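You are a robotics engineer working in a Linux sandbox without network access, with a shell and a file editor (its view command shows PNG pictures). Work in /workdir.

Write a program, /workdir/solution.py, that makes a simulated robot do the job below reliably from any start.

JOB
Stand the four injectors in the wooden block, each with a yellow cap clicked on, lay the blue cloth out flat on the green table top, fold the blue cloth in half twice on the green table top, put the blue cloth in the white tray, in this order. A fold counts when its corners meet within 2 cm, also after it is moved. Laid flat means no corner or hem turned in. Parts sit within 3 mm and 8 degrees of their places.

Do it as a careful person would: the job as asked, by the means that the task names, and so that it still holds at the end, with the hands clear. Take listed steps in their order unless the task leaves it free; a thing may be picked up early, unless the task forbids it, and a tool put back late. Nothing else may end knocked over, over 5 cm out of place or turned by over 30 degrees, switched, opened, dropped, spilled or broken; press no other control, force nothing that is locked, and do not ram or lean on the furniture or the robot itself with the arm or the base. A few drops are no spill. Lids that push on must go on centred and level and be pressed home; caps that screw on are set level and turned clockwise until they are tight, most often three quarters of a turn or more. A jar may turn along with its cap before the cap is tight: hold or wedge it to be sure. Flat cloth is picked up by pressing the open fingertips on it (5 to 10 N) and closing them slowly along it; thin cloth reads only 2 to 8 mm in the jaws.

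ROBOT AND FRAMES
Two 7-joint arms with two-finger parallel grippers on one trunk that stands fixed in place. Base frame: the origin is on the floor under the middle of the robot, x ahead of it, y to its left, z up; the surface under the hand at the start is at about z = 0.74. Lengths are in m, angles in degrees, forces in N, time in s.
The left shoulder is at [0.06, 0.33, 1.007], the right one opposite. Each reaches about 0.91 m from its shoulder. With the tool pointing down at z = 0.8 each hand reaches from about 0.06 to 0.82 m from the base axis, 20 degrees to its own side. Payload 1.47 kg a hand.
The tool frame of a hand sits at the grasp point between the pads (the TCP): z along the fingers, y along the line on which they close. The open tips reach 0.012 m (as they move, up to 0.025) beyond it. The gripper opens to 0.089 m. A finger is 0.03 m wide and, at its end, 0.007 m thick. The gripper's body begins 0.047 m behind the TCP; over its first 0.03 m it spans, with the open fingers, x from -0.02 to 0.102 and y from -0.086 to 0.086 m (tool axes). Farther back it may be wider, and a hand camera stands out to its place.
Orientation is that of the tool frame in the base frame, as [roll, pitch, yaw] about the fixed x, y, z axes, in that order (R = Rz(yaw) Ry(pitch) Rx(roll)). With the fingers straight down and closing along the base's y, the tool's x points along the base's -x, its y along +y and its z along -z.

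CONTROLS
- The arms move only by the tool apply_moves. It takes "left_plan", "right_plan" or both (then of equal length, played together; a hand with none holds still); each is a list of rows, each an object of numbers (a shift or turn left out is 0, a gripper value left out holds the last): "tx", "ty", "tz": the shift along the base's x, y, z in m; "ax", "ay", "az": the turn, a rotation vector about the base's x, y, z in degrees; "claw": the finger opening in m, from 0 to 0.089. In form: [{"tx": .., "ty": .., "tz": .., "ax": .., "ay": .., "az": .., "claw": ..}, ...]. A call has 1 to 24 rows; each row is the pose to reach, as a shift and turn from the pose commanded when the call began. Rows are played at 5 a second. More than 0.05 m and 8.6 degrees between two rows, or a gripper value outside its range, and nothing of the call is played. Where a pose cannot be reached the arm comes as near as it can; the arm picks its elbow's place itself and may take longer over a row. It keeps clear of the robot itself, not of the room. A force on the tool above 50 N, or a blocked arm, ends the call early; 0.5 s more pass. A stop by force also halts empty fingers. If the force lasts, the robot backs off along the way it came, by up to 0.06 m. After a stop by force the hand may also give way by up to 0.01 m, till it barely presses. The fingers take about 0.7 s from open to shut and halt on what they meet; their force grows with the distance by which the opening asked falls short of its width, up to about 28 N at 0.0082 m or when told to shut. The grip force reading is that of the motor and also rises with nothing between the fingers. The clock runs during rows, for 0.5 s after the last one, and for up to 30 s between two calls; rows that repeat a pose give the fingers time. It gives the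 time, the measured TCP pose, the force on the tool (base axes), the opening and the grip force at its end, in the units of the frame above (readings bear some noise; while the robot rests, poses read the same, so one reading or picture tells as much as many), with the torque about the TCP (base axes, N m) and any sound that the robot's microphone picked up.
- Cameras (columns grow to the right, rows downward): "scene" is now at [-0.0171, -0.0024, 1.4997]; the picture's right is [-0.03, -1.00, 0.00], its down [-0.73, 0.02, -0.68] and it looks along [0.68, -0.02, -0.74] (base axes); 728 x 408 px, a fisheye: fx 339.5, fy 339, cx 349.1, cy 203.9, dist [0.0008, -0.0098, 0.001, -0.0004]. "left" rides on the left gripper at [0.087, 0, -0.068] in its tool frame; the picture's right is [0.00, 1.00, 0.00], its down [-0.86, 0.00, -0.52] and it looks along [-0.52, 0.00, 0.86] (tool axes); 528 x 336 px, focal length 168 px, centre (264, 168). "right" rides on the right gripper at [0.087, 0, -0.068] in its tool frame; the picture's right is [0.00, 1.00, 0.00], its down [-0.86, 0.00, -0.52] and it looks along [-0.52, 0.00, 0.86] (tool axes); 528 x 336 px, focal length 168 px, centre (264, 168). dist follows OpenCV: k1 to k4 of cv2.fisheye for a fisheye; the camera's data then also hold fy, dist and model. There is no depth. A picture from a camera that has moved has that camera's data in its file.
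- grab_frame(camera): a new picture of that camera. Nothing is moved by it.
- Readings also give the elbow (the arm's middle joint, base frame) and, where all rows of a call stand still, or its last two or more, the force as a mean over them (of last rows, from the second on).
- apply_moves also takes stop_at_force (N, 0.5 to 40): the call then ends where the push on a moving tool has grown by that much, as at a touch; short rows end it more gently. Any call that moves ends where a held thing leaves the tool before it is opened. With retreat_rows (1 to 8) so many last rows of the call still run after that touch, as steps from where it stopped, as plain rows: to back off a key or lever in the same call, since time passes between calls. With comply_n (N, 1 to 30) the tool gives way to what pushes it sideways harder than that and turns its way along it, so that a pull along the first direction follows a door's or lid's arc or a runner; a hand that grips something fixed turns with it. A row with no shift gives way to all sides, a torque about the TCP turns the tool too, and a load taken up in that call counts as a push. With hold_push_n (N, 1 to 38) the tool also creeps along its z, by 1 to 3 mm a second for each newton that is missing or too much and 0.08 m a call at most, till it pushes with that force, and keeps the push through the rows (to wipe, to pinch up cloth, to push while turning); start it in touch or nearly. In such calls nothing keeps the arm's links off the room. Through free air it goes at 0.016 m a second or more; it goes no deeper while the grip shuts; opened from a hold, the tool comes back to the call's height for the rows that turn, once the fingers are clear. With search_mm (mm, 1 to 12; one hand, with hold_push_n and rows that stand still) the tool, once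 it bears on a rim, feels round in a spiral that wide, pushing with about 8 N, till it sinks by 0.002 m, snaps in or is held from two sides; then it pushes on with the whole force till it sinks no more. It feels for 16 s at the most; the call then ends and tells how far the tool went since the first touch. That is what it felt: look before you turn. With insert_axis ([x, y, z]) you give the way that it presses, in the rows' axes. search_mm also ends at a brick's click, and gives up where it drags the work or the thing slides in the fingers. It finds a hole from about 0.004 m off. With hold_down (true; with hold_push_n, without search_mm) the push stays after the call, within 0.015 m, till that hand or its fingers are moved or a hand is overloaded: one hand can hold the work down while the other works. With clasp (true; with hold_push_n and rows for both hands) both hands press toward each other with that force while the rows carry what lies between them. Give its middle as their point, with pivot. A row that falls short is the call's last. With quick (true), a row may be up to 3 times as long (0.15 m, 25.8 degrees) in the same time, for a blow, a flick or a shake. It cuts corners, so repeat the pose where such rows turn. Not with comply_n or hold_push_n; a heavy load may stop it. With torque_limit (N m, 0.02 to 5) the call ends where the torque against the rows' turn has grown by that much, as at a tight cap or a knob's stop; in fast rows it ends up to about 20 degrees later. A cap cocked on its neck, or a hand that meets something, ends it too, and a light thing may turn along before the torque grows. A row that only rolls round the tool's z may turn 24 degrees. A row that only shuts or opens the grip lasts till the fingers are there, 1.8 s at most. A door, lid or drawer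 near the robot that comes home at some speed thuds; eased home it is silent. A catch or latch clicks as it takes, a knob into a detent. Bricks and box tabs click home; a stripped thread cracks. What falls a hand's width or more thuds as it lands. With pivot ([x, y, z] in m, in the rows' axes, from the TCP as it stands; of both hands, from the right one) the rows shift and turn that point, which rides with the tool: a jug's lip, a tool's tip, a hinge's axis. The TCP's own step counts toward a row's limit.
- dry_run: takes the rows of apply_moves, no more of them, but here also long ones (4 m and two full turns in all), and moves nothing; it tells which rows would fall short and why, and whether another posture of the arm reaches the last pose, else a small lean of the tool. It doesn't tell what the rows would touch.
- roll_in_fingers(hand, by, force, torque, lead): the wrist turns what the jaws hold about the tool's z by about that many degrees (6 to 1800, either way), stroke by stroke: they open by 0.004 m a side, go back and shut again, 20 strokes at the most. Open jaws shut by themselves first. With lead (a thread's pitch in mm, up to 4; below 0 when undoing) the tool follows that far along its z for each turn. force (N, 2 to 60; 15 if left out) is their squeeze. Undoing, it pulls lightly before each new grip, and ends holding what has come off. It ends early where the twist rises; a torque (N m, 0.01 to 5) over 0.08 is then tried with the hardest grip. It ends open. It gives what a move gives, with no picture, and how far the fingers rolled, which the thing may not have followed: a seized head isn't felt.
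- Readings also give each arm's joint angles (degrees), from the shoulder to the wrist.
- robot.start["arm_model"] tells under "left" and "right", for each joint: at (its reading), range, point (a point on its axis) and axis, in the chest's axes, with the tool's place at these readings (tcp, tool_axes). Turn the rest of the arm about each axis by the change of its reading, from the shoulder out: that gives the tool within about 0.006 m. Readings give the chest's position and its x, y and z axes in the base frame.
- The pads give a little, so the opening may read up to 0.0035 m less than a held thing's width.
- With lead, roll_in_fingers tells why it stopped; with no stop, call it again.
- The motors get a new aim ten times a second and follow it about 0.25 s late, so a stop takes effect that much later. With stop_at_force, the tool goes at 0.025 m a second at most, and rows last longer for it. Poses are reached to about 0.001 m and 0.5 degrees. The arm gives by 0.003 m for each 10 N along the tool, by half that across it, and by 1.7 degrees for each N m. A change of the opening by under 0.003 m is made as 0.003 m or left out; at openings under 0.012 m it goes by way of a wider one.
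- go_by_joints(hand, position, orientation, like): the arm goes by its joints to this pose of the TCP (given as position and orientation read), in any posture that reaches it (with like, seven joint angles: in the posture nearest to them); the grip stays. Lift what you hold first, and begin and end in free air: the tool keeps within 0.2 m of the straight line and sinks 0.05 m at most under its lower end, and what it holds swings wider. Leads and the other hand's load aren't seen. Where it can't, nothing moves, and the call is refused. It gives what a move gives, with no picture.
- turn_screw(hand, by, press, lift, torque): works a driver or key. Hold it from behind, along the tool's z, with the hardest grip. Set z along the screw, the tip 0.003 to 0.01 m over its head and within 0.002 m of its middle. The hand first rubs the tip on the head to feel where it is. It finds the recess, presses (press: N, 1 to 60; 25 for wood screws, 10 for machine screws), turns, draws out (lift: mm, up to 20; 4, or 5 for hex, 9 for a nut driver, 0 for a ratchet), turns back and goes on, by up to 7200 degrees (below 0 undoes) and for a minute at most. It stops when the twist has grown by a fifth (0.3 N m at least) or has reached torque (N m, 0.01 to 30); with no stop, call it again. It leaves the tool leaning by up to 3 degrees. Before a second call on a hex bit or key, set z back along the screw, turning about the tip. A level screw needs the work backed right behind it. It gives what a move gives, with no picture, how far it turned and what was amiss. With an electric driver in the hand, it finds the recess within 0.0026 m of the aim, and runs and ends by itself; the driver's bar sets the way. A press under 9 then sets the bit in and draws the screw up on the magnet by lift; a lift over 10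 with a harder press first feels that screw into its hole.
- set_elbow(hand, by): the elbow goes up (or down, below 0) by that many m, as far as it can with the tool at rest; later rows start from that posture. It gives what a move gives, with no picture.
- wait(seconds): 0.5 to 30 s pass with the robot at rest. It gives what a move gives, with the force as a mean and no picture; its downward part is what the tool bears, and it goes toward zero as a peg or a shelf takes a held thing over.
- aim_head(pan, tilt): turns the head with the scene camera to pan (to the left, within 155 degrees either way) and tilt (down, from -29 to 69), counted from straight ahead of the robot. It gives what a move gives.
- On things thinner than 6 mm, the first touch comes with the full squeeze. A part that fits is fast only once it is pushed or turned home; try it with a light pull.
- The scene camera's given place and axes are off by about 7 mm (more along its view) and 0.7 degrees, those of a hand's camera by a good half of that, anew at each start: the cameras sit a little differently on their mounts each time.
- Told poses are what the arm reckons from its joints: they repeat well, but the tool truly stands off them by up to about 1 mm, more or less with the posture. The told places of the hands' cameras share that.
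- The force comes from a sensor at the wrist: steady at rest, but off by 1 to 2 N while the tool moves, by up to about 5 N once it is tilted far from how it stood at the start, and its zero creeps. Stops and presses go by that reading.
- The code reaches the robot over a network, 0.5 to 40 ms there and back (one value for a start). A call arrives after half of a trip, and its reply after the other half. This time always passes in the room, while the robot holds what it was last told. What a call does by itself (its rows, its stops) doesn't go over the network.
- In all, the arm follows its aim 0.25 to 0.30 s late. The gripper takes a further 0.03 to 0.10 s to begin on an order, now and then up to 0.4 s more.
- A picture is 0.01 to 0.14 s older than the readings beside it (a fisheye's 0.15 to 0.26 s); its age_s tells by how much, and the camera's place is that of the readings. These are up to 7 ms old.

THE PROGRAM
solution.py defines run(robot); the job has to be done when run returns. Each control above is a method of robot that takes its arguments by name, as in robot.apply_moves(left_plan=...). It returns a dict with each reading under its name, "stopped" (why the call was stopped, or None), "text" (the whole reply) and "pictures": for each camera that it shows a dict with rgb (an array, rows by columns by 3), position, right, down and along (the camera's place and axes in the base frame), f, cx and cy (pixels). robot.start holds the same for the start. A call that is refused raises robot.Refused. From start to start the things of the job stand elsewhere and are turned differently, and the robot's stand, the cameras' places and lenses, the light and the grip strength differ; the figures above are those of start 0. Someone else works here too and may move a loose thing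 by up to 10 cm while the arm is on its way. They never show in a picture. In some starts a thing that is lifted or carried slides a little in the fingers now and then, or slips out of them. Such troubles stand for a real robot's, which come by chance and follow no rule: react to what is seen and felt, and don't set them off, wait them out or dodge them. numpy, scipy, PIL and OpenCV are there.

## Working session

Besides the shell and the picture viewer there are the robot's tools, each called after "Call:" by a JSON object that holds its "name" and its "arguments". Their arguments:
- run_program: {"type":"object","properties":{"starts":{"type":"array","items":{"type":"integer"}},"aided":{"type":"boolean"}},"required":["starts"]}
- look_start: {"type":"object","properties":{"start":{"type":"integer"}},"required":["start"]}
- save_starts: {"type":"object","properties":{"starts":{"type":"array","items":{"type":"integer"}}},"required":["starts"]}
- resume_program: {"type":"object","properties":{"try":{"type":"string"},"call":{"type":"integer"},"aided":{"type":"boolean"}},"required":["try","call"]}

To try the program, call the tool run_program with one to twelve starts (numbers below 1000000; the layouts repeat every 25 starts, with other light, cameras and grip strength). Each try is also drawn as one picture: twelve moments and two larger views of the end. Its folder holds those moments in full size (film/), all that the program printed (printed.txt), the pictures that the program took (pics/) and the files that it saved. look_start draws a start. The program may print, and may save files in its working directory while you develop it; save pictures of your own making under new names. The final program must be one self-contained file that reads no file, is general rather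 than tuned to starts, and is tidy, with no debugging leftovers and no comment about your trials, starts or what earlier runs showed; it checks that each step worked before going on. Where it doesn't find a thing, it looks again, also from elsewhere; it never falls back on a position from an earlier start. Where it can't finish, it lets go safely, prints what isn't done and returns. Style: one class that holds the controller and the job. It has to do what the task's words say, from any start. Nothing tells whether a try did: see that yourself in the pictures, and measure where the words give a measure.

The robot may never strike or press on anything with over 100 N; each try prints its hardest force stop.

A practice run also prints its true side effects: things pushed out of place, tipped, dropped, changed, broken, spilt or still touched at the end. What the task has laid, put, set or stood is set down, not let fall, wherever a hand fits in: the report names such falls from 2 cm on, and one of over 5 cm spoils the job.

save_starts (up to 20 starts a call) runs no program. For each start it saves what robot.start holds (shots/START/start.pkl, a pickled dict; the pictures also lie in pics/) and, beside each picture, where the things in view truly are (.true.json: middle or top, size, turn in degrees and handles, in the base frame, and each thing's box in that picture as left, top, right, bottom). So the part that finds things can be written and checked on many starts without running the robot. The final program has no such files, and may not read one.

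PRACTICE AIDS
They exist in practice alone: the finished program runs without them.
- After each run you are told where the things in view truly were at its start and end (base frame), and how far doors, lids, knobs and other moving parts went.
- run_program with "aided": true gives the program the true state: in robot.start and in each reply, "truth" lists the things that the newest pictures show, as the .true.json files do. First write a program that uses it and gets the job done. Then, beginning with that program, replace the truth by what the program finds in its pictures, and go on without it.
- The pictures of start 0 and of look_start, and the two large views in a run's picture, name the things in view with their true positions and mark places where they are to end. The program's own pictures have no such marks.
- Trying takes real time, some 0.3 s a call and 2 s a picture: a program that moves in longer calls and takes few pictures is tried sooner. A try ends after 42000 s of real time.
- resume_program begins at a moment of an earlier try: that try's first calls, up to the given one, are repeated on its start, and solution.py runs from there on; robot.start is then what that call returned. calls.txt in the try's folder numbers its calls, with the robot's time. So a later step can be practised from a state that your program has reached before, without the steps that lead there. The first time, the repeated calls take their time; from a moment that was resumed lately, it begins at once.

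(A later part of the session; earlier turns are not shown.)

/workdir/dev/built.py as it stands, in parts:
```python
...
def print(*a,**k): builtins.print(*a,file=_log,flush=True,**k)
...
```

Call:
{"name": "run_program", "arguments": {"starts": [251,252,255,256,300,303,306,307,308,311,312,314], "aided": true}}

```text
start 251: the program ran to its end; ended at 532 s after 257 calls; force stops 0; side effects: none; picture: runs/156_start251/film.png
truly, at the start (base frame, m): tested injector middle [0.57, 0.344, 0.802], turned -90.0 degrees; tested injector middle [0.57, 0.298, 0.802], turned -90.0 degrees; tested injector middle [0.57, 0.252, 0.802], turned -90.0 degrees; tested injector middle [0.57, 0.206, 0.802], turned -90.0 degrees; yellow dust cap middle [0.528, 0.278, 0.759], turned -95.0 degrees; yellow dust cap middle [0.529, 0.33, 0.759], turned 143.0 degrees; yellow dust cap middle [0.407, 0.355, 0.759], turned 63.0 degrees; blue cloth middle [0.413, -0.366, 0.757], its own corners [[0.519, -0.292, 0.741], [0.479, -0.402, 0.741], [0.343, -0.378, 0.741], [0.331, -0.284, 0.741]], 29% lying open; green table top top [0.67, 0.09, 0.74], turned -90.0 degrees; cloth tray top [0.74, 0.275, 0.744], turned -90.0 degrees; carrying block middle [0.472, 0.275, 0.777], turned -90.0 degrees; injector board middle [0.48, 0.275, 0.77], turned -90.0 degrees; orange t-shirt middle [0.463, 0.555, 0.783], its own corners (two of the hem, then the upper outer ends) [[0.344, 0.555, 0.749], [0.502, 0.571, 0.745], [0.364, 0.44, 0.756], [0.385, 0.636, 0.749]], the middle of its top edge [0.591, 0.484, 0.746], 14% lying open; laundry tray middle [0.47, 0.547, 0.762], turned -90.0 degrees
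truly, at the end (base frame, m): tested injector middle [0.57, 0.344, 0.802], turned -90.0 degrees; tested injector middle [0.57, 0.298, 0.802], turned -90.0 degrees; tested injector middle [0.57, 0.252, 0.802], turned -90.0 degrees; tested injector middle [0.57, 0.206, 0.802], turned -90.0 degrees; yellow dust cap middle [0.524, 0.373, 0.759], turned 161.0 degrees; yellow dust cap middle [0.407, 0.355, 0.759], turned 63.0 degrees; blue cloth middle [0.73, 0.256, 0.749], its own corners [[0.653, 0.18, 0.749], [0.651, 0.202, 0.753], [0.661, 0.173, 0.745], [0.659, 0.18, 0.747]], 26% lying open; green table top top [0.67, 0.09, 0.74], turned -90.0 degrees; cloth tray top [0.74, 0.275, 0.744], turned -90.0 degrees; orange t-shirt middle [0.463, 0.555, 0.783], its own corners (two of the hem, then the upper outer ends) [[0.344, 0.555, 0.749], [0.502, 0.571, 0.745], [0.364, 0.44, 0.756], [0.385, 0.636, 0.749]], the middle of its top edge [0.591, 0.484, 0.746], 14% lying open; laundry tray middle [0.47, 0.547, 0.762], turned -90.0 degrees; carrying block middle [0.472, 0.275, 0.777], turned -90.0 degrees; injector board middle [0.48, 0.275, 0.77], turned -90.0 degrees

start 252: the program ran to its end; ended at 589 s after 274 calls; force stops 0; side effects: none; picture: runs/156_start252/film.png
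truly, at the start (base frame, m): tested injector middle [0.52, 0.394, 0.802], turned -90.0 degrees; tested injector middle [0.48, 0.324, 0.765], turned 97.0 degrees; tested injector middle [0.52, 0.302, 0.802], turned -90.0 degrees; tested injector middle [0.521, 0.179, 0.753], turned -173.0 degrees; yellow dust cap middle [0.368, 0.358, 0.759], turned 149.0 degrees; yellow dust cap middle [0.357, 0.415, 0.759], turned 63.0 degrees; yellow dust cap middle [0.311, 0.294, 0.759], turned 176.0 degrees; yellow dust cap middle [0.323, 0.23, 0.759], turned -57.0 degrees; blue cloth middle [0.406, -0.314, 0.758], its own corners [[0.52, -0.283, 0.758], [0.465, -0.36, 0.741], [0.354, -0.352, 0.741], [0.396, -0.221, 0.742]], 25% lying open; green table top top [0.62, 0.14, 0.74], turned -90.0 degrees; cloth tray top [0.728, 0.295, 0.744], turned -103.0 degrees; carrying block middle [0.422, 0.325, 0.777], turned -90.0 degrees; injector board middle [0.43, 0.325, 0.77], turned -90.0 degrees; orange t-shirt middle [0.413, 0.605, 0.783], its own corners (two of the hem, then the upper outer ends) [[0.294, 0.605, 0.749], [0.452, 0.621, 0.745], [0.314, 0.49, 0.756], [0.335, 0.686, 0.749]], the middle of its top edge [0.541, 0.534, 0.746], 14% lying open; red peg middle [0.635, -0.205, 0.746], turned -4.0 degrees; laundry tray middle [0.42, 0.597, 0.762], turned -90.0 degrees
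truly, at the end (base frame, m): tested injector middle [0.52, 0.394, 0.802], turned -90.0 degrees; tested injector middle [0.48, 0.324, 0.765], turned 97.0 degrees; tested injector middle [0.52, 0.302, 0.802], turned -90.0 degrees; tested injector middle [0.53, 0.177, 0.752], turned -141.0 degrees; yellow dust cap middle [0.368, 0.358, 0.759], turned 149.0 degrees; yellow dust cap middle [0.357, 0.415, 0.759], turned 63.0 degrees; yellow dust cap middle [0.311, 0.294, 0.759], turned 176.0 degrees; yellow dust cap middle [0.323, 0.23, 0.759], turned -57.0 degrees; blue cloth middle [0.405, -0.001, 0.744], its own corners [[0.345, 0.153, 0.741], [0.341, -0.155, 0.742], [0.341, -0.152, 0.743], [0.347, 0.152, 0.744]], 46% lying open; green table top top [0.62, 0.14, 0.74], turned -90.0 degrees; cloth tray top [0.728, 0.295, 0.744], turned -103.0 degrees; carrying block middle [0.422, 0.325, 0.777], turned -90.0 degrees; orange t-shirt middle [0.413, 0.605, 0.783], its own corners (two of the hem, then the upper outer ends) [[0.294, 0.605, 0.749], [0.452, 0.621, 0.745], [0.314, 0.49, 0.756], [0.335, 0.686, 0.749]], the middle of its top edge [0.541, 0.534, 0.746], 14% lying open; injector board middle [0.43, 0.325, 0.77], turned -90.0 degrees; laundry tray middle [0.42, 0.597, 0.762], turned -90.0 degrees

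start 255: the program ran to its end; ended at 756 s after 351 calls; force stops 0; side effects: none; picture: runs/156_start255/film.png
truly, at the start (base frame, m): tested injector middle [0.57, 0.344, 0.802], turned -90.0 degrees; tested injector middle [0.57, 0.298, 0.802], turned -90.0 degrees; tested injector middle [0.57, 0.252, 0.802], turned -90.0 degrees; tested injector middle [0.57, 0.206, 0.802], turned -90.0 degrees; yellow dust cap middle [0.357, 0.352, 0.759], turned 44.0 degrees; yellow dust cap middle [0.392, 0.323, 0.759], turned -179.0 degrees; yellow dust cap middle [0.358, 0.251, 0.759], turned -65.0 degrees; yellow dust cap middle [0.534, 0.341, 0.759], turned -178.0 degrees; blue cloth middle [0.464, -0.365, 0.757], its own corners [[0.593, -0.367, 0.741], [0.509, -0.436, 0.741], [0.407, -0.371, 0.741], [0.472, -0.239, 0.741]], 30% lying open; green table top top [0.67, 0.09, 0.74], turned -90.0 degrees; cloth tray top [0.754, 0.264, 0.744], turned -95.0 degrees; carrying block middle [0.472, 0.275, 0.777], turned -90.0 degrees; injector board middle [0.48, 0.275, 0.77], turned -90.0 degrees
truly, at the end (base frame, m): tested injector middle [0.57, 0.344, 0.802], turned -90.0 degrees; tested injector middle [0.57, 0.298, 0.802], turned -90.0 degrees; tested injector middle [0.57, 0.252, 0.802], turned -90.0 degrees; tested injector middle [0.57, 0.206, 0.802], turned -90.0 degrees; yellow dust cap middle [0.357, 0.352, 0.759], turned 44.0 degrees; yellow dust cap middle [0.534, 0.341, 0.759], turned -178.0 degrees; blue cloth middle [0.74, 0.249, 0.749], its own corners [[0.655, 0.185, 0.747], [0.66, 0.184, 0.748], [0.655, 0.189, 0.749], [0.657, 0.19, 0.745]], 25% lying open; green table top top [0.67, 0.09, 0.74], turned -90.0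 degrees; cloth tray top [0.754, 0.264, 0.744], turned -95.0 degrees; orange t-shirt middle [0.463, 0.555, 0.783], its own corners (two of the hem, then the upper outer ends) [[0.344, 0.555, 0.749], [0.502, 0.571, 0.745], [0.364, 0.439, 0.756], [0.386, 0.636, 0.749]], the middle of its top edge [0.591, 0.484, 0.746], 14% lying open; laundry tray middle [0.47, 0.547, 0.762], turned -90.0 degrees; carrying block middle [0.472, 0.275, 0.777], turned -90.0 degrees; injector board middle [0.48, 0.275, 0.77], turned -90.0 degrees

start 256: the program ran to its end; ended at 498 s after 233 calls; force stops 0; side effects: none; picture: runs/156_start256/film.png
truly, at the start (base frame, m): tested injector middle [0.283, 0.281, 0.765], turned 1.0 degrees; tested injector middle [0.47, 0.298, 0.802], turned -90.0 degrees; tested injector middle [0.431, 0.302, 0.765], turned -82.0 degrees; tested injector middle [0.29, 0.184, 0.764], turned 123.0 degrees; yellow dust cap middle [0.312, 0.333, 0.759], turned 59.0 degrees; yellow dust cap middle [0.48, 0.165, 0.747], turned -55.0 degrees; yellow dust cap middle [0.237, 0.203, 0.748], turned -90.0 degrees; yellow dust cap middle [0.251, 0.369, 0.759], turned -62.0 degrees; blue cloth middle [0.339, -0.38, 0.757], its own corners [[0.454, -0.371, 0.745], [0.395, -0.428, 0.741], [0.295, -0.393, 0.741], [0.236, -0.297, 0.741]], 29% lying open; green table top top [0.57, 0.09, 0.74], turned -90.0 degrees; cloth tray top [0.658, 0.263, 0.744], turned -88.0 degrees; carrying block middle [0.372, 0.275, 0.777], turned -90.0 degrees; injector board middle [0.38, 0.275, 0.77], turned -90.0 degrees; white tray middle [0.658, 0.263, 0.751], turned -88.0 degrees; orange t-shirt middle [0.363, 0.555, 0.783], its own corners (two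 of the hem, then the upper outer ends) [[0.244, 0.555, 0.749], [0.402, 0.571, 0.745], [0.264, 0.439, 0.756], [0.286, 0.636, 0.749]], the middle of its top edge [0.491, 0.484, 0.746], 14% lying open; laundry tray middle [0.37, 0.547, 0.762], turned -90.0 degrees
truly, at the end (base frame, m): tested injector middle [0.283, 0.281, 0.765], turned 1.0 degrees; tested injector middle [0.47, 0.298, 0.802], turned -90.0 degrees; tested injector middle [0.431, 0.302, 0.765], turned -82.0 degrees; tested injector middle [0.29, 0.184, 0.764], turned 123.0 degrees; yellow dust cap middle [0.312, 0.333, 0.759], turned 59.0 degrees; yellow dust cap middle [0.237, 0.203, 0.748], turned -90.0 degrees; yellow dust cap middle [0.251, 0.369, 0.759], turned -62.0 degrees; blue cloth middle [0.35, -0.051, 0.745], its own corners [[0.299, 0.105, 0.741], [0.295, -0.203, 0.741], [0.293, -0.205, 0.743], [0.299, 0.102, 0.743]], 46% lying open; green table top top [0.57, 0.09, 0.74], turned -90.0 degrees; cloth tray top [0.658, 0.263, 0.744], turned -88.0 degrees; orange t-shirt middle [0.363, 0.555, 0.783], its own corners (two of the hem, then the upper outer ends) [[0.244, 0.555, 0.749], [0.402, 0.571, 0.745], [0.264, 0.439, 0.756], [0.286, 0.636, 0.749]], the middle of its top edge [0.491, 0.484, 0.746], 14% lying open; laundry tray middle [0.37, 0.547, 0.762], turned -90.0 degrees; carrying block middle [0.372, 0.275, 0.777], turned -90.0 degrees; injector board middle [0.38, 0.275, 0.77], turned -90.0 degrees; yellow peg middle [0.585, -0.305, 0.746], turned 5.0 degrees; red peg middle [0.585, -0.255, 0.746], turned -4.0 degrees

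start 300: the program ran to its end; ended at 652 s after 290 calls; force stops 0; side effects: none; picture: runs/156_start300/film.png
truly, at the start (base frame, m): tested injector middle [0.479, 0.44, 0.765], turned 80.0 degrees; tested injector middle [0.352, 0.429, 0.765], turned 96.0 degrees; tested injector middle [0.52, 0.402, 0.802], turned -90.0 degrees; tested injector middle [0.52, 0.356, 0.802], turned -90.0 degrees; yellow dust cap middle [0.3, 0.455, 0.759], turned 31.0 degrees; yellow dust cap middle [0.314, 0.287, 0.747], turned -14.0 degrees; yellow dust cap middle [0.359, 0.501, 0.759], turned -96.0 degrees; yellow dust cap middle [0.324, 0.373, 0.759], turned 127.0 degrees; blue cloth middle [0.406, -0.185, 0.763], its own corners [[0.502, -0.134, 0.741], [0.456, -0.232, 0.741], [0.359, -0.194, 0.801], [0.428, -0.095, 0.741]], 21% lying open; green table top top [0.62, 0.24, 0.74], turned -90.0 degrees; cloth tray top [0.719, 0.362, 0.744], turned -97.0 degrees; carrying block middle [0.422, 0.425, 0.777], turned -90.0 degrees; injector board middle [0.43, 0.425, 0.77], turned -90.0 degrees; orange t-shirt middle [0.413, 0.705, 0.783], its own corners (two of the hem, then the upper outer ends) [[0.294, 0.705, 0.749], [0.452, 0.721, 0.745], [0.314, 0.589, 0.756], [0.336, 0.786, 0.749]], the middle of its top edge [0.541, 0.634, 0.746], 14% lying open; laundry tray middle [0.42, 0.697, 0.762], turned -90.0 degrees; red peg middle [0.635, -0.105, 0.746], turned -4.0 degrees
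truly, at the end (base frame, m): tested injector middle [0.479, 0.44, 0.765], turned 80.0 degrees; tested injector middle [0.352, 0.429, 0.765], turned 96.0 degrees; tested injector middle [0.52, 0.402, 0.802], turned -90.0 degrees; tested injector middle [0.52, 0.356, 0.802], turned -90.0 degrees; yellow dust cap middle [0.3, 0.455, 0.759], turned 31.0 degrees; yellow dust cap middle [0.314, 0.287, 0.747], turned -14.0 degrees; yellow dust cap middle [0.359, 0.501, 0.759], turned -96.0 degrees; yellow dust cap middle [0.324, 0.373, 0.759], turned 127.0 degrees; blue cloth middle [0.408, 0.076, 0.744], its own corners [[0.349, 0.233, 0.741], [0.343, -0.077, 0.744], [0.344, -0.074, 0.745], [0.351, 0.23, 0.743]], 47% lying open; green table top top [0.62, 0.24, 0.74], turned -90.0 degrees; cloth tray top [0.719, 0.362, 0.744], turned -97.0 degrees; carrying block middle [0.422, 0.425, 0.777], turned -90.0 degrees; injector board middle [0.43, 0.425, 0.77], turned -90.0 degrees; orange t-shirt middle [0.413, 0.705, 0.783], its own corners (two of the hem, then the upper outer ends) [[0.294, 0.705, 0.749], [0.452, 0.721, 0.745], [0.314, 0.589, 0.756], [0.336, 0.786, 0.749]], the middle of its top edge [0.541, 0.634, 0.746], 14% lying open; laundry tray middle [0.42, 0.697, 0.762], turned -90.0 degrees

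start 303: the program ran to its end; ended at 938 s after 437 calls; force stops 0; side effects: none; picture: runs/156_start303/film.png
truly, at the start (base frame, m): tested injector middle [0.525, 0.381, 0.784], turned -92.0 degrees; tested injector middle [0.354, 0.3, 0.765], turned 85.0 degrees; tested injector middle [0.52, 0.252, 0.802], turned -90.0 degrees; tested injector middle [0.478, 0.138, 0.753], turned -114.0 degrees; yellow dust cap middle [0.311, 0.306, 0.759], turned 75.0 degrees; yellow dust cap middle [0.28, 0.247, 0.749], turned 88.0 degrees; yellow dust cap middle [0.285, 0.384, 0.748], turned 47.0 degrees; yellow dust cap middle [0.306, 0.201, 0.759], turned -95.0 degrees; blue cloth middle [0.438, -0.408, 0.759], its own corners [[0.553, -0.39, 0.76], [0.475, -0.46, 0.741], [0.375, -0.437, 0.741], [0.451, -0.324, 0.744]], 23% lying open; green table top top [0.62, 0.09, 0.74], turned -90.0 degrees; cloth tray top [0.695, 0.215, 0.744], turned -92.0 degrees; carrying block middle [0.422, 0.275, 0.777], turned -90.0 degrees; red peg middle [0.635, -0.255, 0.746], turned -4.0 degrees; yellow peg middle [0.635, -0.305, 0.746], turned 5.0 degrees; injector board middle [0.43, 0.275, 0.77], turned -90.0 degrees; peg tin middle [0.745, -0.275, 0.755], turned 0.0 degrees
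truly, at the end (base frame, m): tested injector middle [0.525, 0.381, 0.784], turned -92.0 degrees; tested injector middle [0.354, 0.3, 0.765], turned 85.0 degrees; tested injector middle [0.52, 0.252, 0.802], turned -90.0 degrees; tested injector middle [0.478, 0.138, 0.753], turned -114.0 degrees; yellow dust cap middle [0.311, 0.306, 0.759], turned 75.0 degrees; yellow dust cap middle [0.28, 0.247, 0.749], turned 88.0 degrees; yellow dust cap middle [0.306, 0.201, 0.759], turned -95.0 degrees; blue cloth middle [0.686, 0.206, 0.749], its own corners [[0.621, 0.125, 0.746], [0.617, 0.125, 0.747], [0.613, 0.134, 0.753], [0.62, 0.126, 0.745]], 25% lying open; green table top top [0.62, 0.09, 0.74], turned -90.0 degrees; cloth tray top [0.695, 0.215, 0.744], turned -92.0 degrees; orange t-shirt middle [0.412, 0.557, 0.783], its own corners (two of the hem, then the upper outer ends) [[0.294, 0.556, 0.749], [0.451, 0.573, 0.745], [0.315, 0.44, 0.756], [0.335, 0.637, 0.749]], the middle of its top edge [0.541, 0.486, 0.746], 14% lying open; laundry tray middle [0.42, 0.548, 0.762], turned -90.0 degrees; carrying block middle [0.422, 0.275, 0.777], turned -90.0 degrees; injector board middle [0.43, 0.275, 0.77], turned -90.0 degrees

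start 306: the program ran to its end; ended at 937 s after 430 calls; force stops 0; side effects: none; picture: runs/156_start306/film.png
truly, at the start (base frame, m): tested injector middle [0.283, 0.281, 0.765], turned 1.0 degrees; tested injector middle [0.47, 0.298, 0.802], turned -90.0 degrees; tested injector middle [0.431, 0.302, 0.765], turned -82.0 degrees; tested injector middle [0.29, 0.184, 0.764], turned 123.0 degrees; yellow dust cap middle [0.312, 0.333, 0.759], turned 59.0 degrees; yellow dust cap middle [0.48, 0.165, 0.747], turned -55.0 degrees; yellow dust cap middle [0.237, 0.203, 0.748], turned -90.0 degrees; yellow dust cap middle [0.251, 0.369, 0.759], turned -62.0 degrees; blue cloth middle [0.339, -0.38, 0.757], its own corners [[0.454, -0.371, 0.745], [0.395, -0.428, 0.741], [0.295, -0.393, 0.741], [0.236, -0.297, 0.741]], 29% lying open; green table top top [0.57, 0.09, 0.74], turned -90.0 degrees; cloth tray top [0.658, 0.263, 0.744], turned -88.0 degrees; carrying block middle [0.372, 0.275, 0.777], turned -90.0 degrees; red peg middle [0.585, -0.255, 0.746], turned -4.0 degrees; injector board middle [0.38, 0.275, 0.77], turned -90.0 degrees; yellow peg middle [0.585, -0.305, 0.746], turned 5.0 degrees; peg tin middle [0.695, -0.275, 0.755], turned 0.0 degrees
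truly, at the end (base frame, m): tested injector middle [0.283, 0.281, 0.765], turned 1.0 degrees; tested injector middle [0.47, 0.298, 0.802], turned -90.0 degrees; tested injector middle [0.431, 0.302, 0.765], turned -82.0 degrees; tested injector middle [0.29, 0.184, 0.764], turned 123.0 degrees; yellow dust cap middle [0.312, 0.333, 0.759], turned 59.0 degrees; yellow dust cap middle [0.48, 0.165, 0.747], turned -55.0 degrees; yellow dust cap middle [0.237, 0.203, 0.748], turned -90.0 degrees; yellow dust cap middle [0.251, 0.369, 0.759], turned -62.0 degrees; blue cloth middle [0.647, 0.259, 0.749], its own corners [[0.576, 0.183, 0.75], [0.579, 0.184, 0.745], [0.578, 0.182, 0.747], [0.571, 0.182, 0.748]], 25% lying open; green table top top [0.57, 0.09, 0.74], turned -90.0 degrees; cloth tray top [0.658, 0.263, 0.744], turned -88.0 degrees; orange t-shirt middle [0.363, 0.555, 0.783], its own corners (two of the hem, then the upper outer ends) [[0.244, 0.555, 0.749], [0.402, 0.571, 0.745], [0.264, 0.439, 0.756], [0.286, 0.636, 0.749]], the middle of its top edge [0.491, 0.484, 0.746], 14% lying open; laundry tray middle [0.37, 0.547, 0.762], turned -90.0 degrees; carrying block middle [0.372, 0.275, 0.777], turned -90.0 degrees; injector board middle [0.38, 0.275, 0.77], turned -90.0 degrees; yellow peg middle [0.585, -0.305, 0.746], turned 5.0 degrees

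start 307: the program ran to its end; ended at 807 s after 382 calls; force stops 0; side effects: none; picture: runs/156_start307/film.png
truly, at the start (base frame, m): tested injector middle [0.526, 0.408, 0.764], turned 25.0 degrees; tested injector middle [0.57, 0.348, 0.802], turned -90.0 degrees; tested injector middle [0.57, 0.302, 0.802], turned -90.0 degrees; tested injector middle [0.57, 0.256, 0.802], turned -90.0 degrees; yellow dust cap middle [0.361, 0.404, 0.759], turned 56.0 degrees; yellow dust cap middle [0.417, 0.417, 0.759], turned -14.0 degrees; yellow dust cap middle [0.423, 0.34, 0.759], turned 6.0 degrees; yellow dust cap middle [0.529, 0.365, 0.759], turned -113.0 degrees; blue cloth middle [0.448, -0.348, 0.76], its own corners [[0.546, -0.312, 0.741], [0.493, -0.415, 0.741], [0.369, -0.354, 0.741], [0.491, -0.298, 0.786]], 24% lying open; green table top top [0.67, 0.14, 0.74], turned -90.0 degrees; cloth tray top [0.778, 0.266, 0.744], turned -104.0 degrees; carrying block middle [0.472, 0.325, 0.777], turned -90.0 degrees; injector board middle [0.48, 0.325, 0.77], turned -90.0 degrees; red peg middle [0.685, -0.205, 0.746], turned -4.0 degrees; orange t-shirt middle [0.463, 0.606, 0.783], its own corners (two of the hem, then the upper outer ends) [[0.344, 0.606, 0.749], [0.502, 0.622, 0.745], [0.364, 0.49, 0.756], [0.385, 0.687, 0.749]], the middle of its top edge [0.591, 0.534, 0.746], 14% lying open; yellow peg middle [0.685, -0.255, 0.746], turned 5.0 degrees
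truly, at the end (base frame, m): tested injector middle [0.526, 0.408, 0.764], turned 25.0 degrees; tested injector middle [0.57, 0.348, 0.802], turned -90.0 degrees; tested injector middle [0.57, 0.302, 0.802], turned -90.0 degrees; tested injector middle [0.57, 0.256, 0.802], turned -90.0 degrees; yellow dust cap middle [0.361, 0.404, 0.759], turned 56.0 degrees; yellow dust cap middle [0.417, 0.417, 0.759], turned -14.0 degrees; yellow dust cap middle [0.423, 0.34, 0.759], turned 6.0 degrees; blue cloth middle [0.766, 0.255, 0.749], its own corners [[0.668, 0.213, 0.745], [0.672, 0.209, 0.746], [0.671, 0.21, 0.748], [0.675, 0.209, 0.75]], 25% lying open; green table top top [0.67, 0.14, 0.74], turned -90.0 degrees; cloth tray top [0.778, 0.266, 0.744], turned -104.0 degrees; carrying block middle [0.472, 0.325, 0.777], turned -90.0 degrees; orange t-shirt middle [0.463, 0.606, 0.783], its own corners (two of the hem, then the upper outer ends) [[0.344, 0.606, 0.749], [0.502, 0.622, 0.745], [0.364, 0.49, 0.756], [0.385, 0.687, 0.749]], the middle of its top edge [0.591, 0.534, 0.746], 14% lying open; injector board middle [0.48, 0.325, 0.77], turned -90.0 degrees; laundry tray middle [0.47, 0.598, 0.762], turned -90.0 degrees

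start 308: the program ran to its end; ended at 820 s after 365 calls; force stops 0; side effects: none; picture: runs/156_start308/film.png
truly, at the start (base frame, m): tested injector middle [0.498, 0.36, 0.765], turned 11.0 degrees; tested injector middle [0.67, 0.348, 0.802], turned -90.0 degrees; tested injector middle [0.67, 0.302, 0.802], turned -90.0 degrees; tested injector middle [0.67, 0.256, 0.802], turned -90.0 degrees; yellow dust cap middle [0.45, 0.322, 0.759], turned -179.0 degrees; yellow dust cap middle [0.485, 0.238, 0.759], turned 19.0 degrees; yellow dust cap middle [0.436, 0.252, 0.747], turned -178.0 degrees; blue cloth middle [0.559, -0.36, 0.761], its own corners [[0.61, -0.28, 0.741], [0.6, -0.404, 0.741], [0.508, -0.378, 0.741], [0.596, -0.277, 0.748]], 20% lying open; green table top top [0.77, 0.14, 0.74], turned -90.0 degrees; cloth tray top [0.84, 0.325, 0.744], turned -90.0 degrees; carrying block middle [0.572, 0.325, 0.777], turned -90.0 degrees; injector board middle [0.58, 0.325, 0.77], turned -90.0 degrees
truly, at the end (base frame, m): tested injector middle [0.498, 0.36, 0.765], turned 11.0 degrees; tested injector middle [0.67, 0.348, 0.802], turned -90.0 degrees; tested injector middle [0.67, 0.302, 0.802], turned -90.0 degrees; tested injector middle [0.67, 0.256, 0.802], turned -90.0 degrees; yellow dust cap middle [0.623, 0.33, 0.759], turned 81.0 degrees; yellow dust cap middle [0.45, 0.322, 0.759], turned -179.0 degrees; yellow dust cap middle [0.485, 0.238, 0.759], turned 19.0 degrees; yellow dust cap middle [0.436, 0.252, 0.747], turned -178.0 degrees; blue cloth middle [0.817, 0.31, 0.751], its own corners [[0.744, 0.228, 0.745], [0.751, 0.232, 0.747], [0.738, 0.244, 0.747], [0.747, 0.261, 0.755]], 24% lying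 open; green table top top [0.77, 0.14, 0.74], turned -90.0 degrees; cloth tray top [0.84, 0.325, 0.744], turned -90.0 degrees; carrying block middle [0.572, 0.325, 0.777], turned -90.0 degrees; orange t-shirt middle [0.563, 0.605, 0.783], its own corners (two of the hem, then the upper outer ends) [[0.444, 0.605, 0.749], [0.602, 0.621, 0.745], [0.464, 0.49, 0.756], [0.485, 0.686, 0.749]], the middle of its top edge [0.691, 0.534, 0.746], 14% lying open; laundry tray middle [0.57, 0.597, 0.762], turned -90.0 degrees; injector board middle [0.58, 0.325, 0.77], turned -90.0 degrees

start 311: the program ran to its end; ended at 795 s after 380 calls; force stops 0; side effects: none; picture: runs/156_start311/film.png
truly, at the start (base frame, m): tested injector middle [0.677, 0.341, 0.752], turned 91.0 degrees; tested injector middle [0.67, 0.248, 0.802], turned -90.0 degrees; tested injector middle [0.67, 0.202, 0.802], turned -90.0 degrees; tested injector middle [0.67, 0.156, 0.802], turned -90.0 degrees; yellow dust cap middle [0.447, 0.177, 0.759], turned 176.0 degrees; yellow dust cap middle [0.49, 0.166, 0.759], turned 89.0 degrees; yellow dust cap middle [0.461, 0.332, 0.748], turned -179.0 degrees; blue cloth middle [0.591, -0.407, 0.761], its own corners [[0.66, -0.324, 0.754], [0.65, -0.444, 0.741], [0.528, -0.422, 0.741], [0.621, -0.36, 0.777]], 20% lying open; green table top top [0.77, 0.04, 0.74], turned -90.0 degrees; cloth tray top [0.87, 0.183, 0.744], turned -102.0 degrees; carrying block middle [0.572, 0.225, 0.777], turned -90.0 degrees; injector board middle [0.58, 0.225, 0.77], turned -90.0 degrees; orange t-shirt middle [0.563, 0.509, 0.783], its own corners (two of the hem, then the upper outer ends) [[0.444, 0.508, 0.749], [0.601, 0.526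, 0.745], [0.467, 0.391, 0.757], [0.484, 0.589, 0.749]], the middle of its top edge [0.692, 0.44, 0.746], 14% lying open; laundry tray middle [0.57, 0.501, 0.762], turned -89.0 degrees
truly, at the end (base frame, m): tested injector middle [0.677, 0.341, 0.752], turned 91.0 degrees; tested injector middle [0.67, 0.248, 0.802], turned -90.0 degrees; tested injector middle [0.67, 0.202, 0.802], turned -90.0 degrees; tested injector middle [0.67, 0.156, 0.802], turned -90.0 degrees; yellow dust cap middle [0.49, 0.166, 0.759], turned 89.0 degrees; yellow dust cap middle [0.623, 0.268, 0.759], turned -112.0 degrees; yellow dust cap middle [0.461, 0.332, 0.748], turned -179.0 degrees; blue cloth middle [0.851, 0.179, 0.75], its own corners [[0.765, 0.135, 0.747], [0.764, 0.124, 0.749], [0.749, 0.157, 0.745], [0.757, 0.139, 0.745]], 26% lying open; green table top top [0.77, 0.04, 0.74], turned -90.0 degrees; cloth tray top [0.87, 0.183, 0.744], turned -102.0 degrees; orange t-shirt middle [0.563, 0.509, 0.783], its own corners (two of the hem, then the upper outer ends) [[0.444, 0.508, 0.749], [0.601, 0.526, 0.745], [0.467, 0.391, 0.757], [0.484, 0.589, 0.749]], the middle of its top edge [0.692, 0.44, 0.746], 14% lying open; laundry tray middle [0.57, 0.501, 0.762], turned -89.0 degrees; carrying block middle [0.572, 0.225, 0.777], turned -90.0 degrees

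start 312: the program ran to its end; ended at 658 s after 324 calls; force stops 0; side effects: none; picture: runs/156_start312/film.png
truly, at the start (base frame, m): tested injector middle [0.52, 0.394, 0.802], turned -90.0 degrees; tested injector middle [0.481, 0.396, 0.764], turned -161.0 degrees; tested injector middle [0.461, 0.345, 0.764], turned 0.0 degrees; tested injector middle [0.479, 0.264, 0.781], turned -53.0 degrees; yellow dust cap middle [0.346, 0.268, 0.759], turned -115.0 degrees; yellow dust cap middle [0.331, 0.433, 0.748], turned 0.0 degrees; yellow dust cap middle [0.31, 0.193, 0.747], turned -105.0 degrees; yellow dust cap middle [0.372, 0.409, 0.759], turned -101.0 degrees; blue cloth middle [0.448, -0.339, 0.76], its own corners [[0.555, -0.309, 0.747], [0.512, -0.403, 0.741], [0.357, -0.345, 0.741], [0.446, -0.255, 0.748]], 24% lying open; green table top top [0.62, 0.14, 0.74], turned -90.0 degrees; cloth tray top [0.723, 0.309, 0.744], turned -85.0 degrees; carrying block middle [0.418, 0.325, 0.777], turned -91.0 degrees; red peg middle [0.635, -0.205, 0.746], turned -4.0 degrees; yellow peg middle [0.635, -0.255, 0.746], turned 5.0 degrees; injector board middle [0.43, 0.325, 0.77], turned -90.0 degrees; peg tin middle [0.745, -0.225, 0.755], turned 0.0 degrees
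truly, at the end (base frame, m): tested injector middle [0.52, 0.394, 0.802], turned -90.0 degrees; tested injector middle [0.481, 0.396, 0.764], turned -161.0 degrees; tested injector middle [0.461, 0.345, 0.764], turned 0.0 degrees; tested injector middle [0.479, 0.264, 0.781], turned -53.0 degrees; yellow dust cap middle [0.346, 0.268, 0.759], turned -115.0 degrees; yellow dust cap middle [0.31, 0.193, 0.747], turned -105.0 degrees; blue cloth middle [0.718, 0.3, 0.751], its own corners [[0.67, 0.213, 0.746], [0.662, 0.213, 0.746], [0.648, 0.214, 0.748], [0.661, 0.221, 0.745]], 25% lying open; green table top top [0.62, 0.14, 0.74], turned -90.0 degrees; cloth tray top [0.723, 0.309, 0.744], turned -85.0 degrees; carrying block middle [0.418, 0.325, 0.777], turned -91.0 degrees; orange t-shirt middle [0.413, 0.605, 0.783], its own corners (two of the hem, then the upper outer ends) [[0.294, 0.605, 0.749], [0.452, 0.621, 0.745], [0.314, 0.49, 0.756], [0.335, 0.686, 0.749]], the middle of its top edge [0.541, 0.534, 0.746], 14% lying open; injector board middle [0.43, 0.325, 0.77], turned -90.0 degrees; laundry tray middle [0.42, 0.597, 0.762], turned -90.0 degrees

start 314: the program ran to its end; ended at 1158 s after 545 calls; force stops 0; side effects: none; picture: runs/156_start314/film.png
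truly, at the start (base frame, m): tested injector middle [0.57, 0.344, 0.802], turned -90.0 degrees; tested injector middle [0.398, 0.389, 0.753], turned -93.0 degrees; tested injector middle [0.539, 0.275, 0.764], turned 29.0 degrees; tested injector middle [0.541, 0.331, 0.764], turned -121.0 degrees; yellow dust cap middle [0.396, 0.32, 0.759], turned -52.0 degrees; yellow dust cap middle [0.352, 0.303, 0.759], turned -93.0 degrees; yellow dust cap middle [0.385, 0.252, 0.759], turned -90.0 degrees; blue cloth middle [0.466, -0.377, 0.759], its own corners [[0.584, -0.356, 0.76], [0.52, -0.441, 0.741], [0.421, -0.38, 0.741], [0.467, -0.29, 0.756]], 25% lying open; green table top top [0.67, 0.09, 0.74], turned -90.0 degrees; cloth tray top [0.77, 0.208, 0.744], turned -103.0 degrees; carrying block middle [0.469, 0.275, 0.777], turned -90.0 degrees; injector board middle [0.48, 0.275, 0.77], turned -90.0 degrees; orange t-shirt middle [0.463, 0.556, 0.783], its own corners (two of the hem, then the upper outer ends) [[0.344, 0.556, 0.749], [0.502, 0.572, 0.745], [0.364, 0.44, 0.756], [0.386, 0.637, 0.749]], the middle of its top edge [0.591, 0.484, 0.746], 14% lying open; laundry tray middle [0.47, 0.548, 0.762], turned -90.0 degrees; red peg middle [0.685, -0.255, 0.746], turned -4.0 degrees; white tray middle [0.77, 0.208, 0.751], turned -103.0 degrees
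truly, at the end (base frame, m): tested injector middle [0.57, 0.344, 0.802], turned -90.0 degrees; tested injector middle [0.398, 0.389, 0.753], turned -93.0 degrees; tested injector middle [0.539, 0.275, 0.764], turned 29.0 degrees; tested injector middle [0.541, 0.331, 0.764], turned -121.0 degrees; yellow dust cap middle [0.396, 0.32, 0.759], turned -52.0 degrees; yellow dust cap middle [0.352, 0.303, 0.759], turned -93.0 degrees; yellow dust cap middle [0.588, 0.251, 0.759], turned -157.0 degrees; blue cloth middle [0.755, 0.21, 0.751], its own corners [[0.655, 0.2, 0.752], [0.662, 0.158, 0.746], [0.656, 0.18, 0.747], [0.655, 0.18, 0.749]], 26% lying open; green table top top [0.67, 0.09, 0.74], turned -90.0 degrees; cloth tray top [0.77, 0.208, 0.744], turned -103.0 degrees; orange t-shirt middle [0.463, 0.556, 0.783], its own corners (two of the hem, then the upper outer ends) [[0.344, 0.556, 0.749], [0.502, 0.572, 0.745], [0.364, 0.44, 0.756], [0.386, 0.637, 0.749]], the middle of its top edge [0.591, 0.484, 0.746], 14% lying open; laundry tray middle [0.47, 0.548, 0.762], turned -90.0 degrees; carrying block middle [0.469, 0.275, 0.777], turned -90.0 degrees; injector board middle [0.48, 0.275, 0.77], turned -90.0 degrees
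```

```bash
cd /workdir; ./h.sh 156 | tr -d '\n' | sed 's/DONE [0-9]*/&\n/g'; for d in runs/156*; do echo ${d: -3} $(grep -h 'took' $d/log.txt) $(grep -h 'laid' $d/log.txt | tail -n +2); done
```

```text
251   #166 m1 4  r-0.8/318  op40 w33.9  r-0.6/313  op54 w3.8  l0.8/291  op36 w3.5 S23(-20,-5)(-21,0)(-1,5) m2 10 w0.0077 | TRAY sp14 S32(-2,7)(-8,7)(-10,29) m 18 | TRAY sp14 S32(-2,7)(-8,7)(-10,29) m 18 DONE 257252
   #244 m1 7  r0.8/319  op40 w34.3  r1.6/317  op54 w10.5 S308(-4,-308)(-4,-305)(2,-1) m2 146 DONE 274255
   #247 m1 5  r-2.0/320  op40 w33.6  r2.6/312  op54 w4.0  l0.7/300  op36 w3.2 S15(-12,4)(-14,-2)(-6,4) m2 12 w0.0076 | TRAY sp22 S21(-2,-5)(3,-6)(-5,13) m 17 | TRAY sp26 S7(-2,-5)(3,-6)(-2,-1) m 13 DONE 351256
   #203 m1 7  r-3.4/321  op40 w34.0  r2.6/310  op54 w2.9 S310(-4,-308)(-6,-310)(0,-3) m2 150 DONE 233300
   #260 m1 9  r-1.5/321  op40 w33.9  r3.0/315  op54 w10.9 S310(2,-3)(-6,-310)(-5,-307) m2 150 DONE 290303
   #310 m1 7  r1.8/320  op40 w33.6  r0.5/314  op54 w4.0  l0.5/302  op38 w3.6 S24(16,7)(-3,8)(11,21) m2 18 S22(17,8)(-2,8)(10,20) m2 16 w0.0065 | TRAY sp27 S20(2,-1)(-2,-1)(-11,14) m 15 | TRAY sp27 S14(1,-1)(-3,-1)(-7,8) m 15 DONE 437306
   #301 m1 7  r1.2/316  op40 w34.4  r-0.9/310  op54 w4.1  l-0.3/294  op36 w3.7 S27(-25,-9)(-23,-2)(-19,-14) m2 15 S26(-24,-10)(-23,-3)(-21,-12) m2 10 w0.0063 | TRAY sp26 S9(-2,-2)(-8,-1)(-4,3) m 16 | TRAY sp26 S9(-1,-2)(-8,-2)(-3,-1) m 16 DONE 430307
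   #254 m1 5  r-0.9/317  op40 w34.3  r0.1/311  op54 w4.1  l-2.5/283  op36 w4.1 S24(-6,-8)(-20,-13)(-14,-13) m2 9 S23(-6,-8)(-19,-13)(-18,-13) m2 9 w0.0065 | TRAY sp22 S9(4,-4)(3,-3)(7,-4) m 20 | TRAY sp25 S9(4,-4)(3,-3)(7,-4) m 19 DONE 382308
   #286 m1 5  r-1.0/317  op40 w33.5  r1.1/311  op54 w4.0  l-4.0/287  op36 w6.0 S15(-14,-6)(-14,1)(-5,-2) m2 14 w0.0075 | TRAY sp19 S35(7,4)(-6,16)(3,33) m 36 DONE 365311
   #250 m1 6  r-0.8/318  op40 w33.6  r0.9/313  op54 w4.5  l0.8/289  op36 w3.5 S34(-24,-15)(-24,-24)(-6,-17) m2 14 S33(-22,-16)(-22,-25)(-20,-22) m2 17 w0.007 | TRAY sp8 S28(3,-19)(13,-23)(14,-21) m 21 | TRAY sp8 S36(8,-18)(16,-22)(15,-33) m 20 DONE 380312
   #196 m1 7  r2.2/322  op40 w34.3  r0.0/313  op54 w3.9  l-2.5/295  op36 w4.7 S27(19,7)(0,11)(15,22) m2 17 S25(18,8)(-1,12)(11,22) m2 17 w0.009 | TRAY sp27 S25(9,-10)(1,-9)(-14,-2) m 25 | TRAY sp29 S22(9,-8)(1,-8)(-13,-7) m 16 DONE 324314
   #325 m1 6  r-0.5/318  op40 w34.0  r2.5/313  op54 w4.1  l-2.6/304  op40 w3.7 S16(-15,-5)(-15,-4)(-13,-4) m2 8 w0.0081 | TRAY sp-2 S44(2,24)(2,24)(4,40) m 19 | TRAY sp-2 S47(2,25)(2,26)(3,41) m 19 | TRAY sp-3 S47(2,25)(2,26)(4,41) m 19 | TRAY sp-3 S47(2,26)(2,26)(4,41) m 19 | TRAY sp-3 S47(1,25)(1,26)(3,41) m 19 | TRAY sp-4 S43(1,24)(0,24)(2,39) m 20 | TRAY sp-3 S43(2,23)(1,23)(3,38) m 21 | TRAY sp-1 S44(2,20)(2,20)(2,34) m 22 w0.0063 DONE 545
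251 >#193 took (-21,127,12) (-22,137,1) (-31,-139,1) (-34,-116,5) R [98. 1. -5.] 0.774 #195 laid [ 1. 49. 12.] [ 1. -50. 11.] 0.0035 0.0038
252 >#261 took (-32,-299,3) (-34,-297,1) (-38,-605,2) (-38,-602,3) R [ 77. -446. -295.] 0.782
255 >#274 took (-30,140,4) (-30,139,3) (-25,-144,2) (-31,-139,3) R [98. -2. -6.] 0.777 #276 laid [ 1. 49. 14.] [ 0. -49. 10.] 0.004 0.004
256 >#220 took (-80,-349,3) (-80,-346,1) (-85,-651,1) (-87,-654,3) R [ 15. -506. -295.] 0.786
300 >#277 took (-29,-221,3) (-31,-217,1) (-37,-527,3) (-36,-524,5) R [ 81. -369. -297.] 0.781
303 >#337 took (-14,139,2) (-12,141,1) (-24,-144,1) (-25,-141,2) R [99. -2. -4.] 0.778 #339 laid [-0. 49. 12.] [ 1. -49. 12.] 0.0036 0.0036
306 >#328 took (-20,125,3) (-19,138,1) (-18,-142,2) (-20,-139,3) R [102. 2. -6.] 0.778 #330 laid [ 1. 51. 11.] [ 1. -52. 11.] 0.0037 0.0041
307 >#281 took (-29,122,3) (-28,121,1) (-14,-137,1) (-14,-135,3) R [99. 3. -7.] 0.782 #283 laid [ 1. 50. 12.] [ 1. -49. 11.] 0.0044 0.0041
308 >#314 took (-34,125,6) (-27,134,1) (-26,-141,1) (-27,-131,4) R [98. 3. -6.] 0.774 #316 laid [ 1. 49. 13.] [ 1. -49. 11.] 0.0044 0.004
311 >#277 took (-32,126,3) (-29,135,2) (-18,-138,1) (-22,-122,2) R [97. -2. -5.] 0.776 #279 laid [ 0. 49. 12.] [ 0. -49. 12.] 0.0035 0.0045
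312 >#223 took (-19,124,4) (-18,137,1) (-30,-139,3) (-37,-126,5) R [102. 1. -7.] 0.779 #225 laid [ 1. 51. 11.] [ 1. -51. 11.] 0.0051 0.0039
314 >#353 took (-45,116,2) (-45,121,1) (-32,-141,1) (-31,-142,2) R [97. 1. -7.] 0.774 #355 laid [-0. 48. 14.] [ 0. -49. 11.] 0.0037 0.0037
```

```bash
cd /workdir && cp dev/15_folding.py dev/keep_15_ctx21a.txt && cat > dev/an2.py <<'EOF'
import sys,glob,re,numpy as np
rows=[]
for d in sorted(glob.glob('/workdir/runs/1[2-9]*')):
    r=int(d.split('/')[-1][:3])
    if r<int(sys.argv[1]) or r in (148,149,150,151,152,153,154,155,156): continue
    try: L=open(d+'/log.txt').read().split('\n')
    except: continue
    last=None
    for l in L:
        m=re.search(r'loop (\d) op ([\d.]+) w ([\d.]+) asym ([-\d.]+) rest (\d+)',l)
        if m: last=[float(x) for x in m.groups()]
        elif 'CLOTH' in l and last:
            K=np.array([eval(x) for x in re.findall(r'\([-\d,]+\)',l)])
            if len(K)==4:
                K=K[np.argsort(K[:,2],kind='stable')]; D=K[1:]-K[0]; u=(D[:,0]+D[:,1])/2**.5; v=(D[:,1]-D[:,0])/2**.5
                rows.append((last[3],'%d/%s'%(r,d[-3:]),'st%d op%.0f w%.1f as%.1f r%.0f'%tuple(last),re.search(r'S\d+',l)[0],'u',*u.round().astype(int),'v',*v.round().astype(int),'z',*K[:,2]))
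            last=None
for r in sorted(rows): print(*r[1:])
EOF
python3 dev/an2.py 136
```

```text
138/252 st3 op56 w7.4 as-14.2 r183 S29 u -6 -14 12 v 1 3 15 z 1 2 4 4
138/262 st2 op82 w3.3 as-12.6 r202 S19 u -10 -16 -6 v 0 -11 -2 z 1 2 3 8
143/306 st2 op80 w5.2 as-10.9 r178 S24 u -13 11 9 v 4 9 2 z 1 1 3 6
143/314 st2 op82 w4.4 as-9.8 r213 S33 u -7 -4 -4 v -6 28 0 z 1 1 3 5
143/300 st2 op83 w4.5 as-9.1 r210 S22 u -5 -13 4 v -2 5 13 z 1 3 12 16
147/303 st0 op88 w4.8 as-7.2 r191 S19 u -13 -15 -10 v 6 11 14 z 1 2 6 9
147/311 st5 op85 w3.2 as-5.2 r198 S21 u -18 -19 -16 v 4 9 11 z 1 1 3 8
147/306 st1 op83 w4.1 as-5.0 r198 S39 u 4 11 6 v 14 -21 18 z 1 1 1 2
147/314 st0 op83 w4.8 as-4.4 r194 S12 u -11 -11 -5 v -2 2 4 z 1 3 5 6
138/251 st2 op84 w3.5 as-4.1 r226 S28 u -21 -23 1 v 1 -1 13 z 1 3 4 10
138/256 st2 op83 w4.7 as-3.2 r200 S17 u -9 -8 -3 v -8 -10 -11 z 1 2 12 13
147/307 st0 op89 w3.6 as-2.9 r201 S10 u -6 -8 -6 v 1 -4 -3 z 1 2 6 8
147/300 st1 op89 w3.5 as-1.8 r202 S13 u -11 -10 -6 v -6 0 3 z 1 3 4 7
147/312 st0 op89 w3.9 as-1.6 r198 S14 u -8 -11 -7 v -6 -8 -7 z 1 1 1 6
143/309 st2 op83 w4.9 as-1.1 r201 S14 u -8 -9 -3 v -1 -5 1 z 1 1 10 13
138/257 st2 op82 w4.7 as-0.8 r208 S7 u -3 -4 1 v 0 -1 3 z 1 3 4 5
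143/303 st2 op83 w6.5 as-0.8 r208 S10 u -5 -7 1 v -4 -6 -6 z 1 1 4 9
147/308 st0 op89 w4.4 as-0.1 r205 S16 u -9 -8 -4 v 4 2 2 z 1 2 5 16
138/255 st2 op84 w4.3 as0.3 r171 S31 u -22 6 -18 v -4 9 -6 z 1 4 5 5
143/304 st2 op81 w4.7 as0.4 r204 S9 u -6 -8 -6 v 1 -1 1 z 1 4 5 7
143/307 st2 op82 w4.4 as0.6 r203 S11 u -6 -9 -3 v 1 -5 -4 z 1 3 4 5
143/308 st2 op83 w4.0 as0.7 r204 S12 u -1 -8 -2 v 6 1 2 z 1 4 6 13
143/310 st2 op80 w3.4 as0.7 r206 S12 u -11 -5 -5 v -1 -2 -4 z 1 1 10 11
143/302 st2 op82 w6.0 as1.4 r211 S17 u -10 -13 0 v -4 -9 -1 z 1 4 4 6
143/311 st2 op84 w8.0 as1.4 r212 S25 u -16 -16 8 v 2 -2 -4 z 1 3 4 7
147/252 st0 op79 w3.5 as1.8 r196 S46 u -10 -10 -6 v -7 -11 -43 z 1 1 6 15
143/310 st2 op84 w4.2 as5.3 r194 S22 u -7 -11 3 v -6 -7 -16 z 1 1 9 17
143/311 st2 op84 w6.4 as6.0 r176 S59 u -50 -35 -31 v -30 -34 -33 z 1 1 5 9
143/312 st2 op82 w3.5 as6.4 r194 S38 u -12 -7 16 v -6 -4 13 z 6 6 7 21
147/251 st0 op84 w3.5 as6.9 r214 S21 u 19 16 18 v -2 -1 1 z 1 1 5 13
143/300 st3 op54 w3.8 as8.4 r195 S52 u 7 -23 14 v -25 -44 -10 z 1 1 1 15
143/312 st2 op82 w5.9 as11.9 r182 S26 u -22 -7 -8 v -13 -1 -5 z 1 1 3 5
```

```bash
cd /workdir && cat pc.sh all.sh; ls runs/156_start251/pics/*.png | tail -12; cat dev/an1.py
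```

```text
#!/bin/bash
# pc.sh RUN lo hi [scale cols]: pictures taken between two calls
python3 - "$@" <<'PY'
import sys,glob,cv2,numpy as np
d=glob.glob('/workdir/runs/'+sys.argv[1]+'*')[0]; sc=float(sys.argv[2]); cols=int(sys.argv[3])
g=[int(l.split()[0]) for l in open(d+'/calls.txt') if l.split()[-1]=='grab_frame']
fs=sorted(glob.glob(d+'/pics/*.png'),key=lambda f:int(f.split('/')[-1].split('_')[0]))[3:]; g=g[-len(fs):]
ims=[]
for a in sys.argv[4:]:
  lo,hi=(int(x) for x in (a.split('-')*2)[:2])
  for n,f in zip(g,fs):
    if lo<=n<=hi:
        i=cv2.resize(cv2.imread(f),(int(528*sc),int(336*sc)),interpolation=cv2.INTER_AREA if sc<1 else cv2.INTER_CUBIC); cv2.putText(i,'#%d p%s'%(n,f.split('/')[-1].split('_')[0]),(2,12),0,0.4,(0,255,255),1); ims.append(i)
cols=min(cols,len(ims))
while len(ims)%cols: ims.append(ims[0]*0)
cv2.imwrite('/workdir/pics/m.png',np.vstack([np.hstack(ims[k:k+cols]) for k in range(0,len(ims),cols)]))
PY
#!/bin/bash
# all.sh scale cols RUN: all pictures of a short run
python3 - "$@" <<'PY'
import sys,glob,cv2,numpy as np
sc=float(sys.argv[1]); cols=int(sys.argv[2]); ims=[]
for f in sorted(glob.glob('/workdir/runs/%s*/pics/*.png'%sys.argv[3]))[3:]:
    i=cv2.imread(f); i=i[100:380,150:590] if 'scene' in f else i; ims.append(cv2.resize(i,(int(528*sc),int(336*sc)),interpolation=cv2.INTER_AREA))
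if len(sys.argv)>4: ims=[ims[int(k)] for k in sys.argv[4:]]
while len(ims)%cols: ims.append(ims[0]*0)
cv2.imwrite('/workdir/pics/m.png',np.vstack([np.hstack(ims[k:k+cols]) for k in range(0,len(ims),cols)]))
PY
runs/156_start251/pics/248_left.png
runs/156_start251/pics/251_left.png
runs/156_start251/pics/254_left.png
runs/156_start251/pics/258_left.png
runs/156_start251/pics/273_left.png
runs/156_start251/pics/276_left.png
runs/156_start251/pics/279_left.png
runs/156_start251/pics/282_left.png
runs/156_start251/pics/286_left.png
runs/156_start251/pics/289_left.png
runs/156_start251/pics/292_left.png
runs/156_start251/pics/295_left.png
import sys,glob,re,pickle,os
sys.path.insert(0,'/workdir/dev'); os.chdir('/tmp')
from built import *
import builtins; print=builtins.print
rows=[]
for d in sorted(glob.glob('/workdir/runs/*')):
    r=int(d.split('/')[-1][:3])
    if r<int(sys.argv[1]) or not os.path.exists(d+'/log.txt'): continue
    seen=set()
    for l in open(d+'/log.txt'):
        if ' CLOTH 0' not in l or l[0]!='#': continue
        K=np.array([eval(x) for x in re.findall(r'\([-\d,]+\)',l)]); n=int(l.split()[0][1:]); f=d+'/st%d.pkl'%n
        if len(K)!=4 or float(l.split()[3])>0.34 or not os.path.exists(f): continue
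        S=spread(K)
        if S>70: continue
        st=pickle.load(open(f,'rb'))
        if 'outline' not in st: continue
        c=Record(outline=st['outline']); box=cv2.boxPoints(cv2.minAreaRect(c.outline[:,:2].astype(np.float32))); m=c.outline.mean(0)
        c.frame=np.array(sorted((at(k,m[2]) for k in box),key=lambda k:bearing(k-m))); sides=[unit(b-a) for a,b in zip(c.frame,np.roll(c.frame,-1,axis=0))]
        c.corners=np.array([c.outline[np.argmax(c.outline@(b-a))] for b,a in zip(np.roll(sides,1,axis=0),sides)])
        tray=apart(m,st['scene'].boxes['tray'].top)<0.06
        key=(tray,round(S/3))
        if key in seen: continue
        seen.add(key)
        out=crease_of(c)[1]; left=np.cross(UP,out); u=c.outline@out*1000; v=c.outline@left*1000; u-=u.min(); v-=v.min()
        K=K[np.argsort(K[:,2],kind='stable')]; D=K[1:]-K[0]
        rear=u<70
        wr=''
        if not tray:
            im=cv2.imread(d+'/c%04d.png'%n)[::-1,::-1,::-1].astype(float); g=level_grid(st['spot'],(0.25,0.3),0.002)
            U=g@out-(c.outline@out).min(); V=g@left-(c.outline@left).min(); M=(U>0.022)&(U<0.095)&(V>0.02)&(V<0.14)&(im[...,2]>im[...,0]*1.3)
            b=ndimage.median_filter(im[...,2],3)[M]; lo,md,hi=np.percentile(b,[2,50,98]); wr=' wr%.0f '%(100*(hi-lo)/md)
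        rows.append((tray,S,'%s %s n%d S%.0f m%.0f len%.0f wid%.0f rw%.0f notch%.0f sh%.0f '%('T' if tray else '-',d.split('/')[-1].replace('_start',':'),n,S,1000*misfold(c,(CLOTH/2,CLOTH/2)),u.max(),v.max(),np.ptp(v[rear]),np.hypot(u,v-v[rear].max()).min(),float(l.split()[3])*1000)+wr+''.join('(%d,%d)'%(p@out,p@left) for p in D)))
for t,S,s in sorted(rows):
    if len(sys.argv)<3 or t==int(sys.argv[2]): print(s)
```

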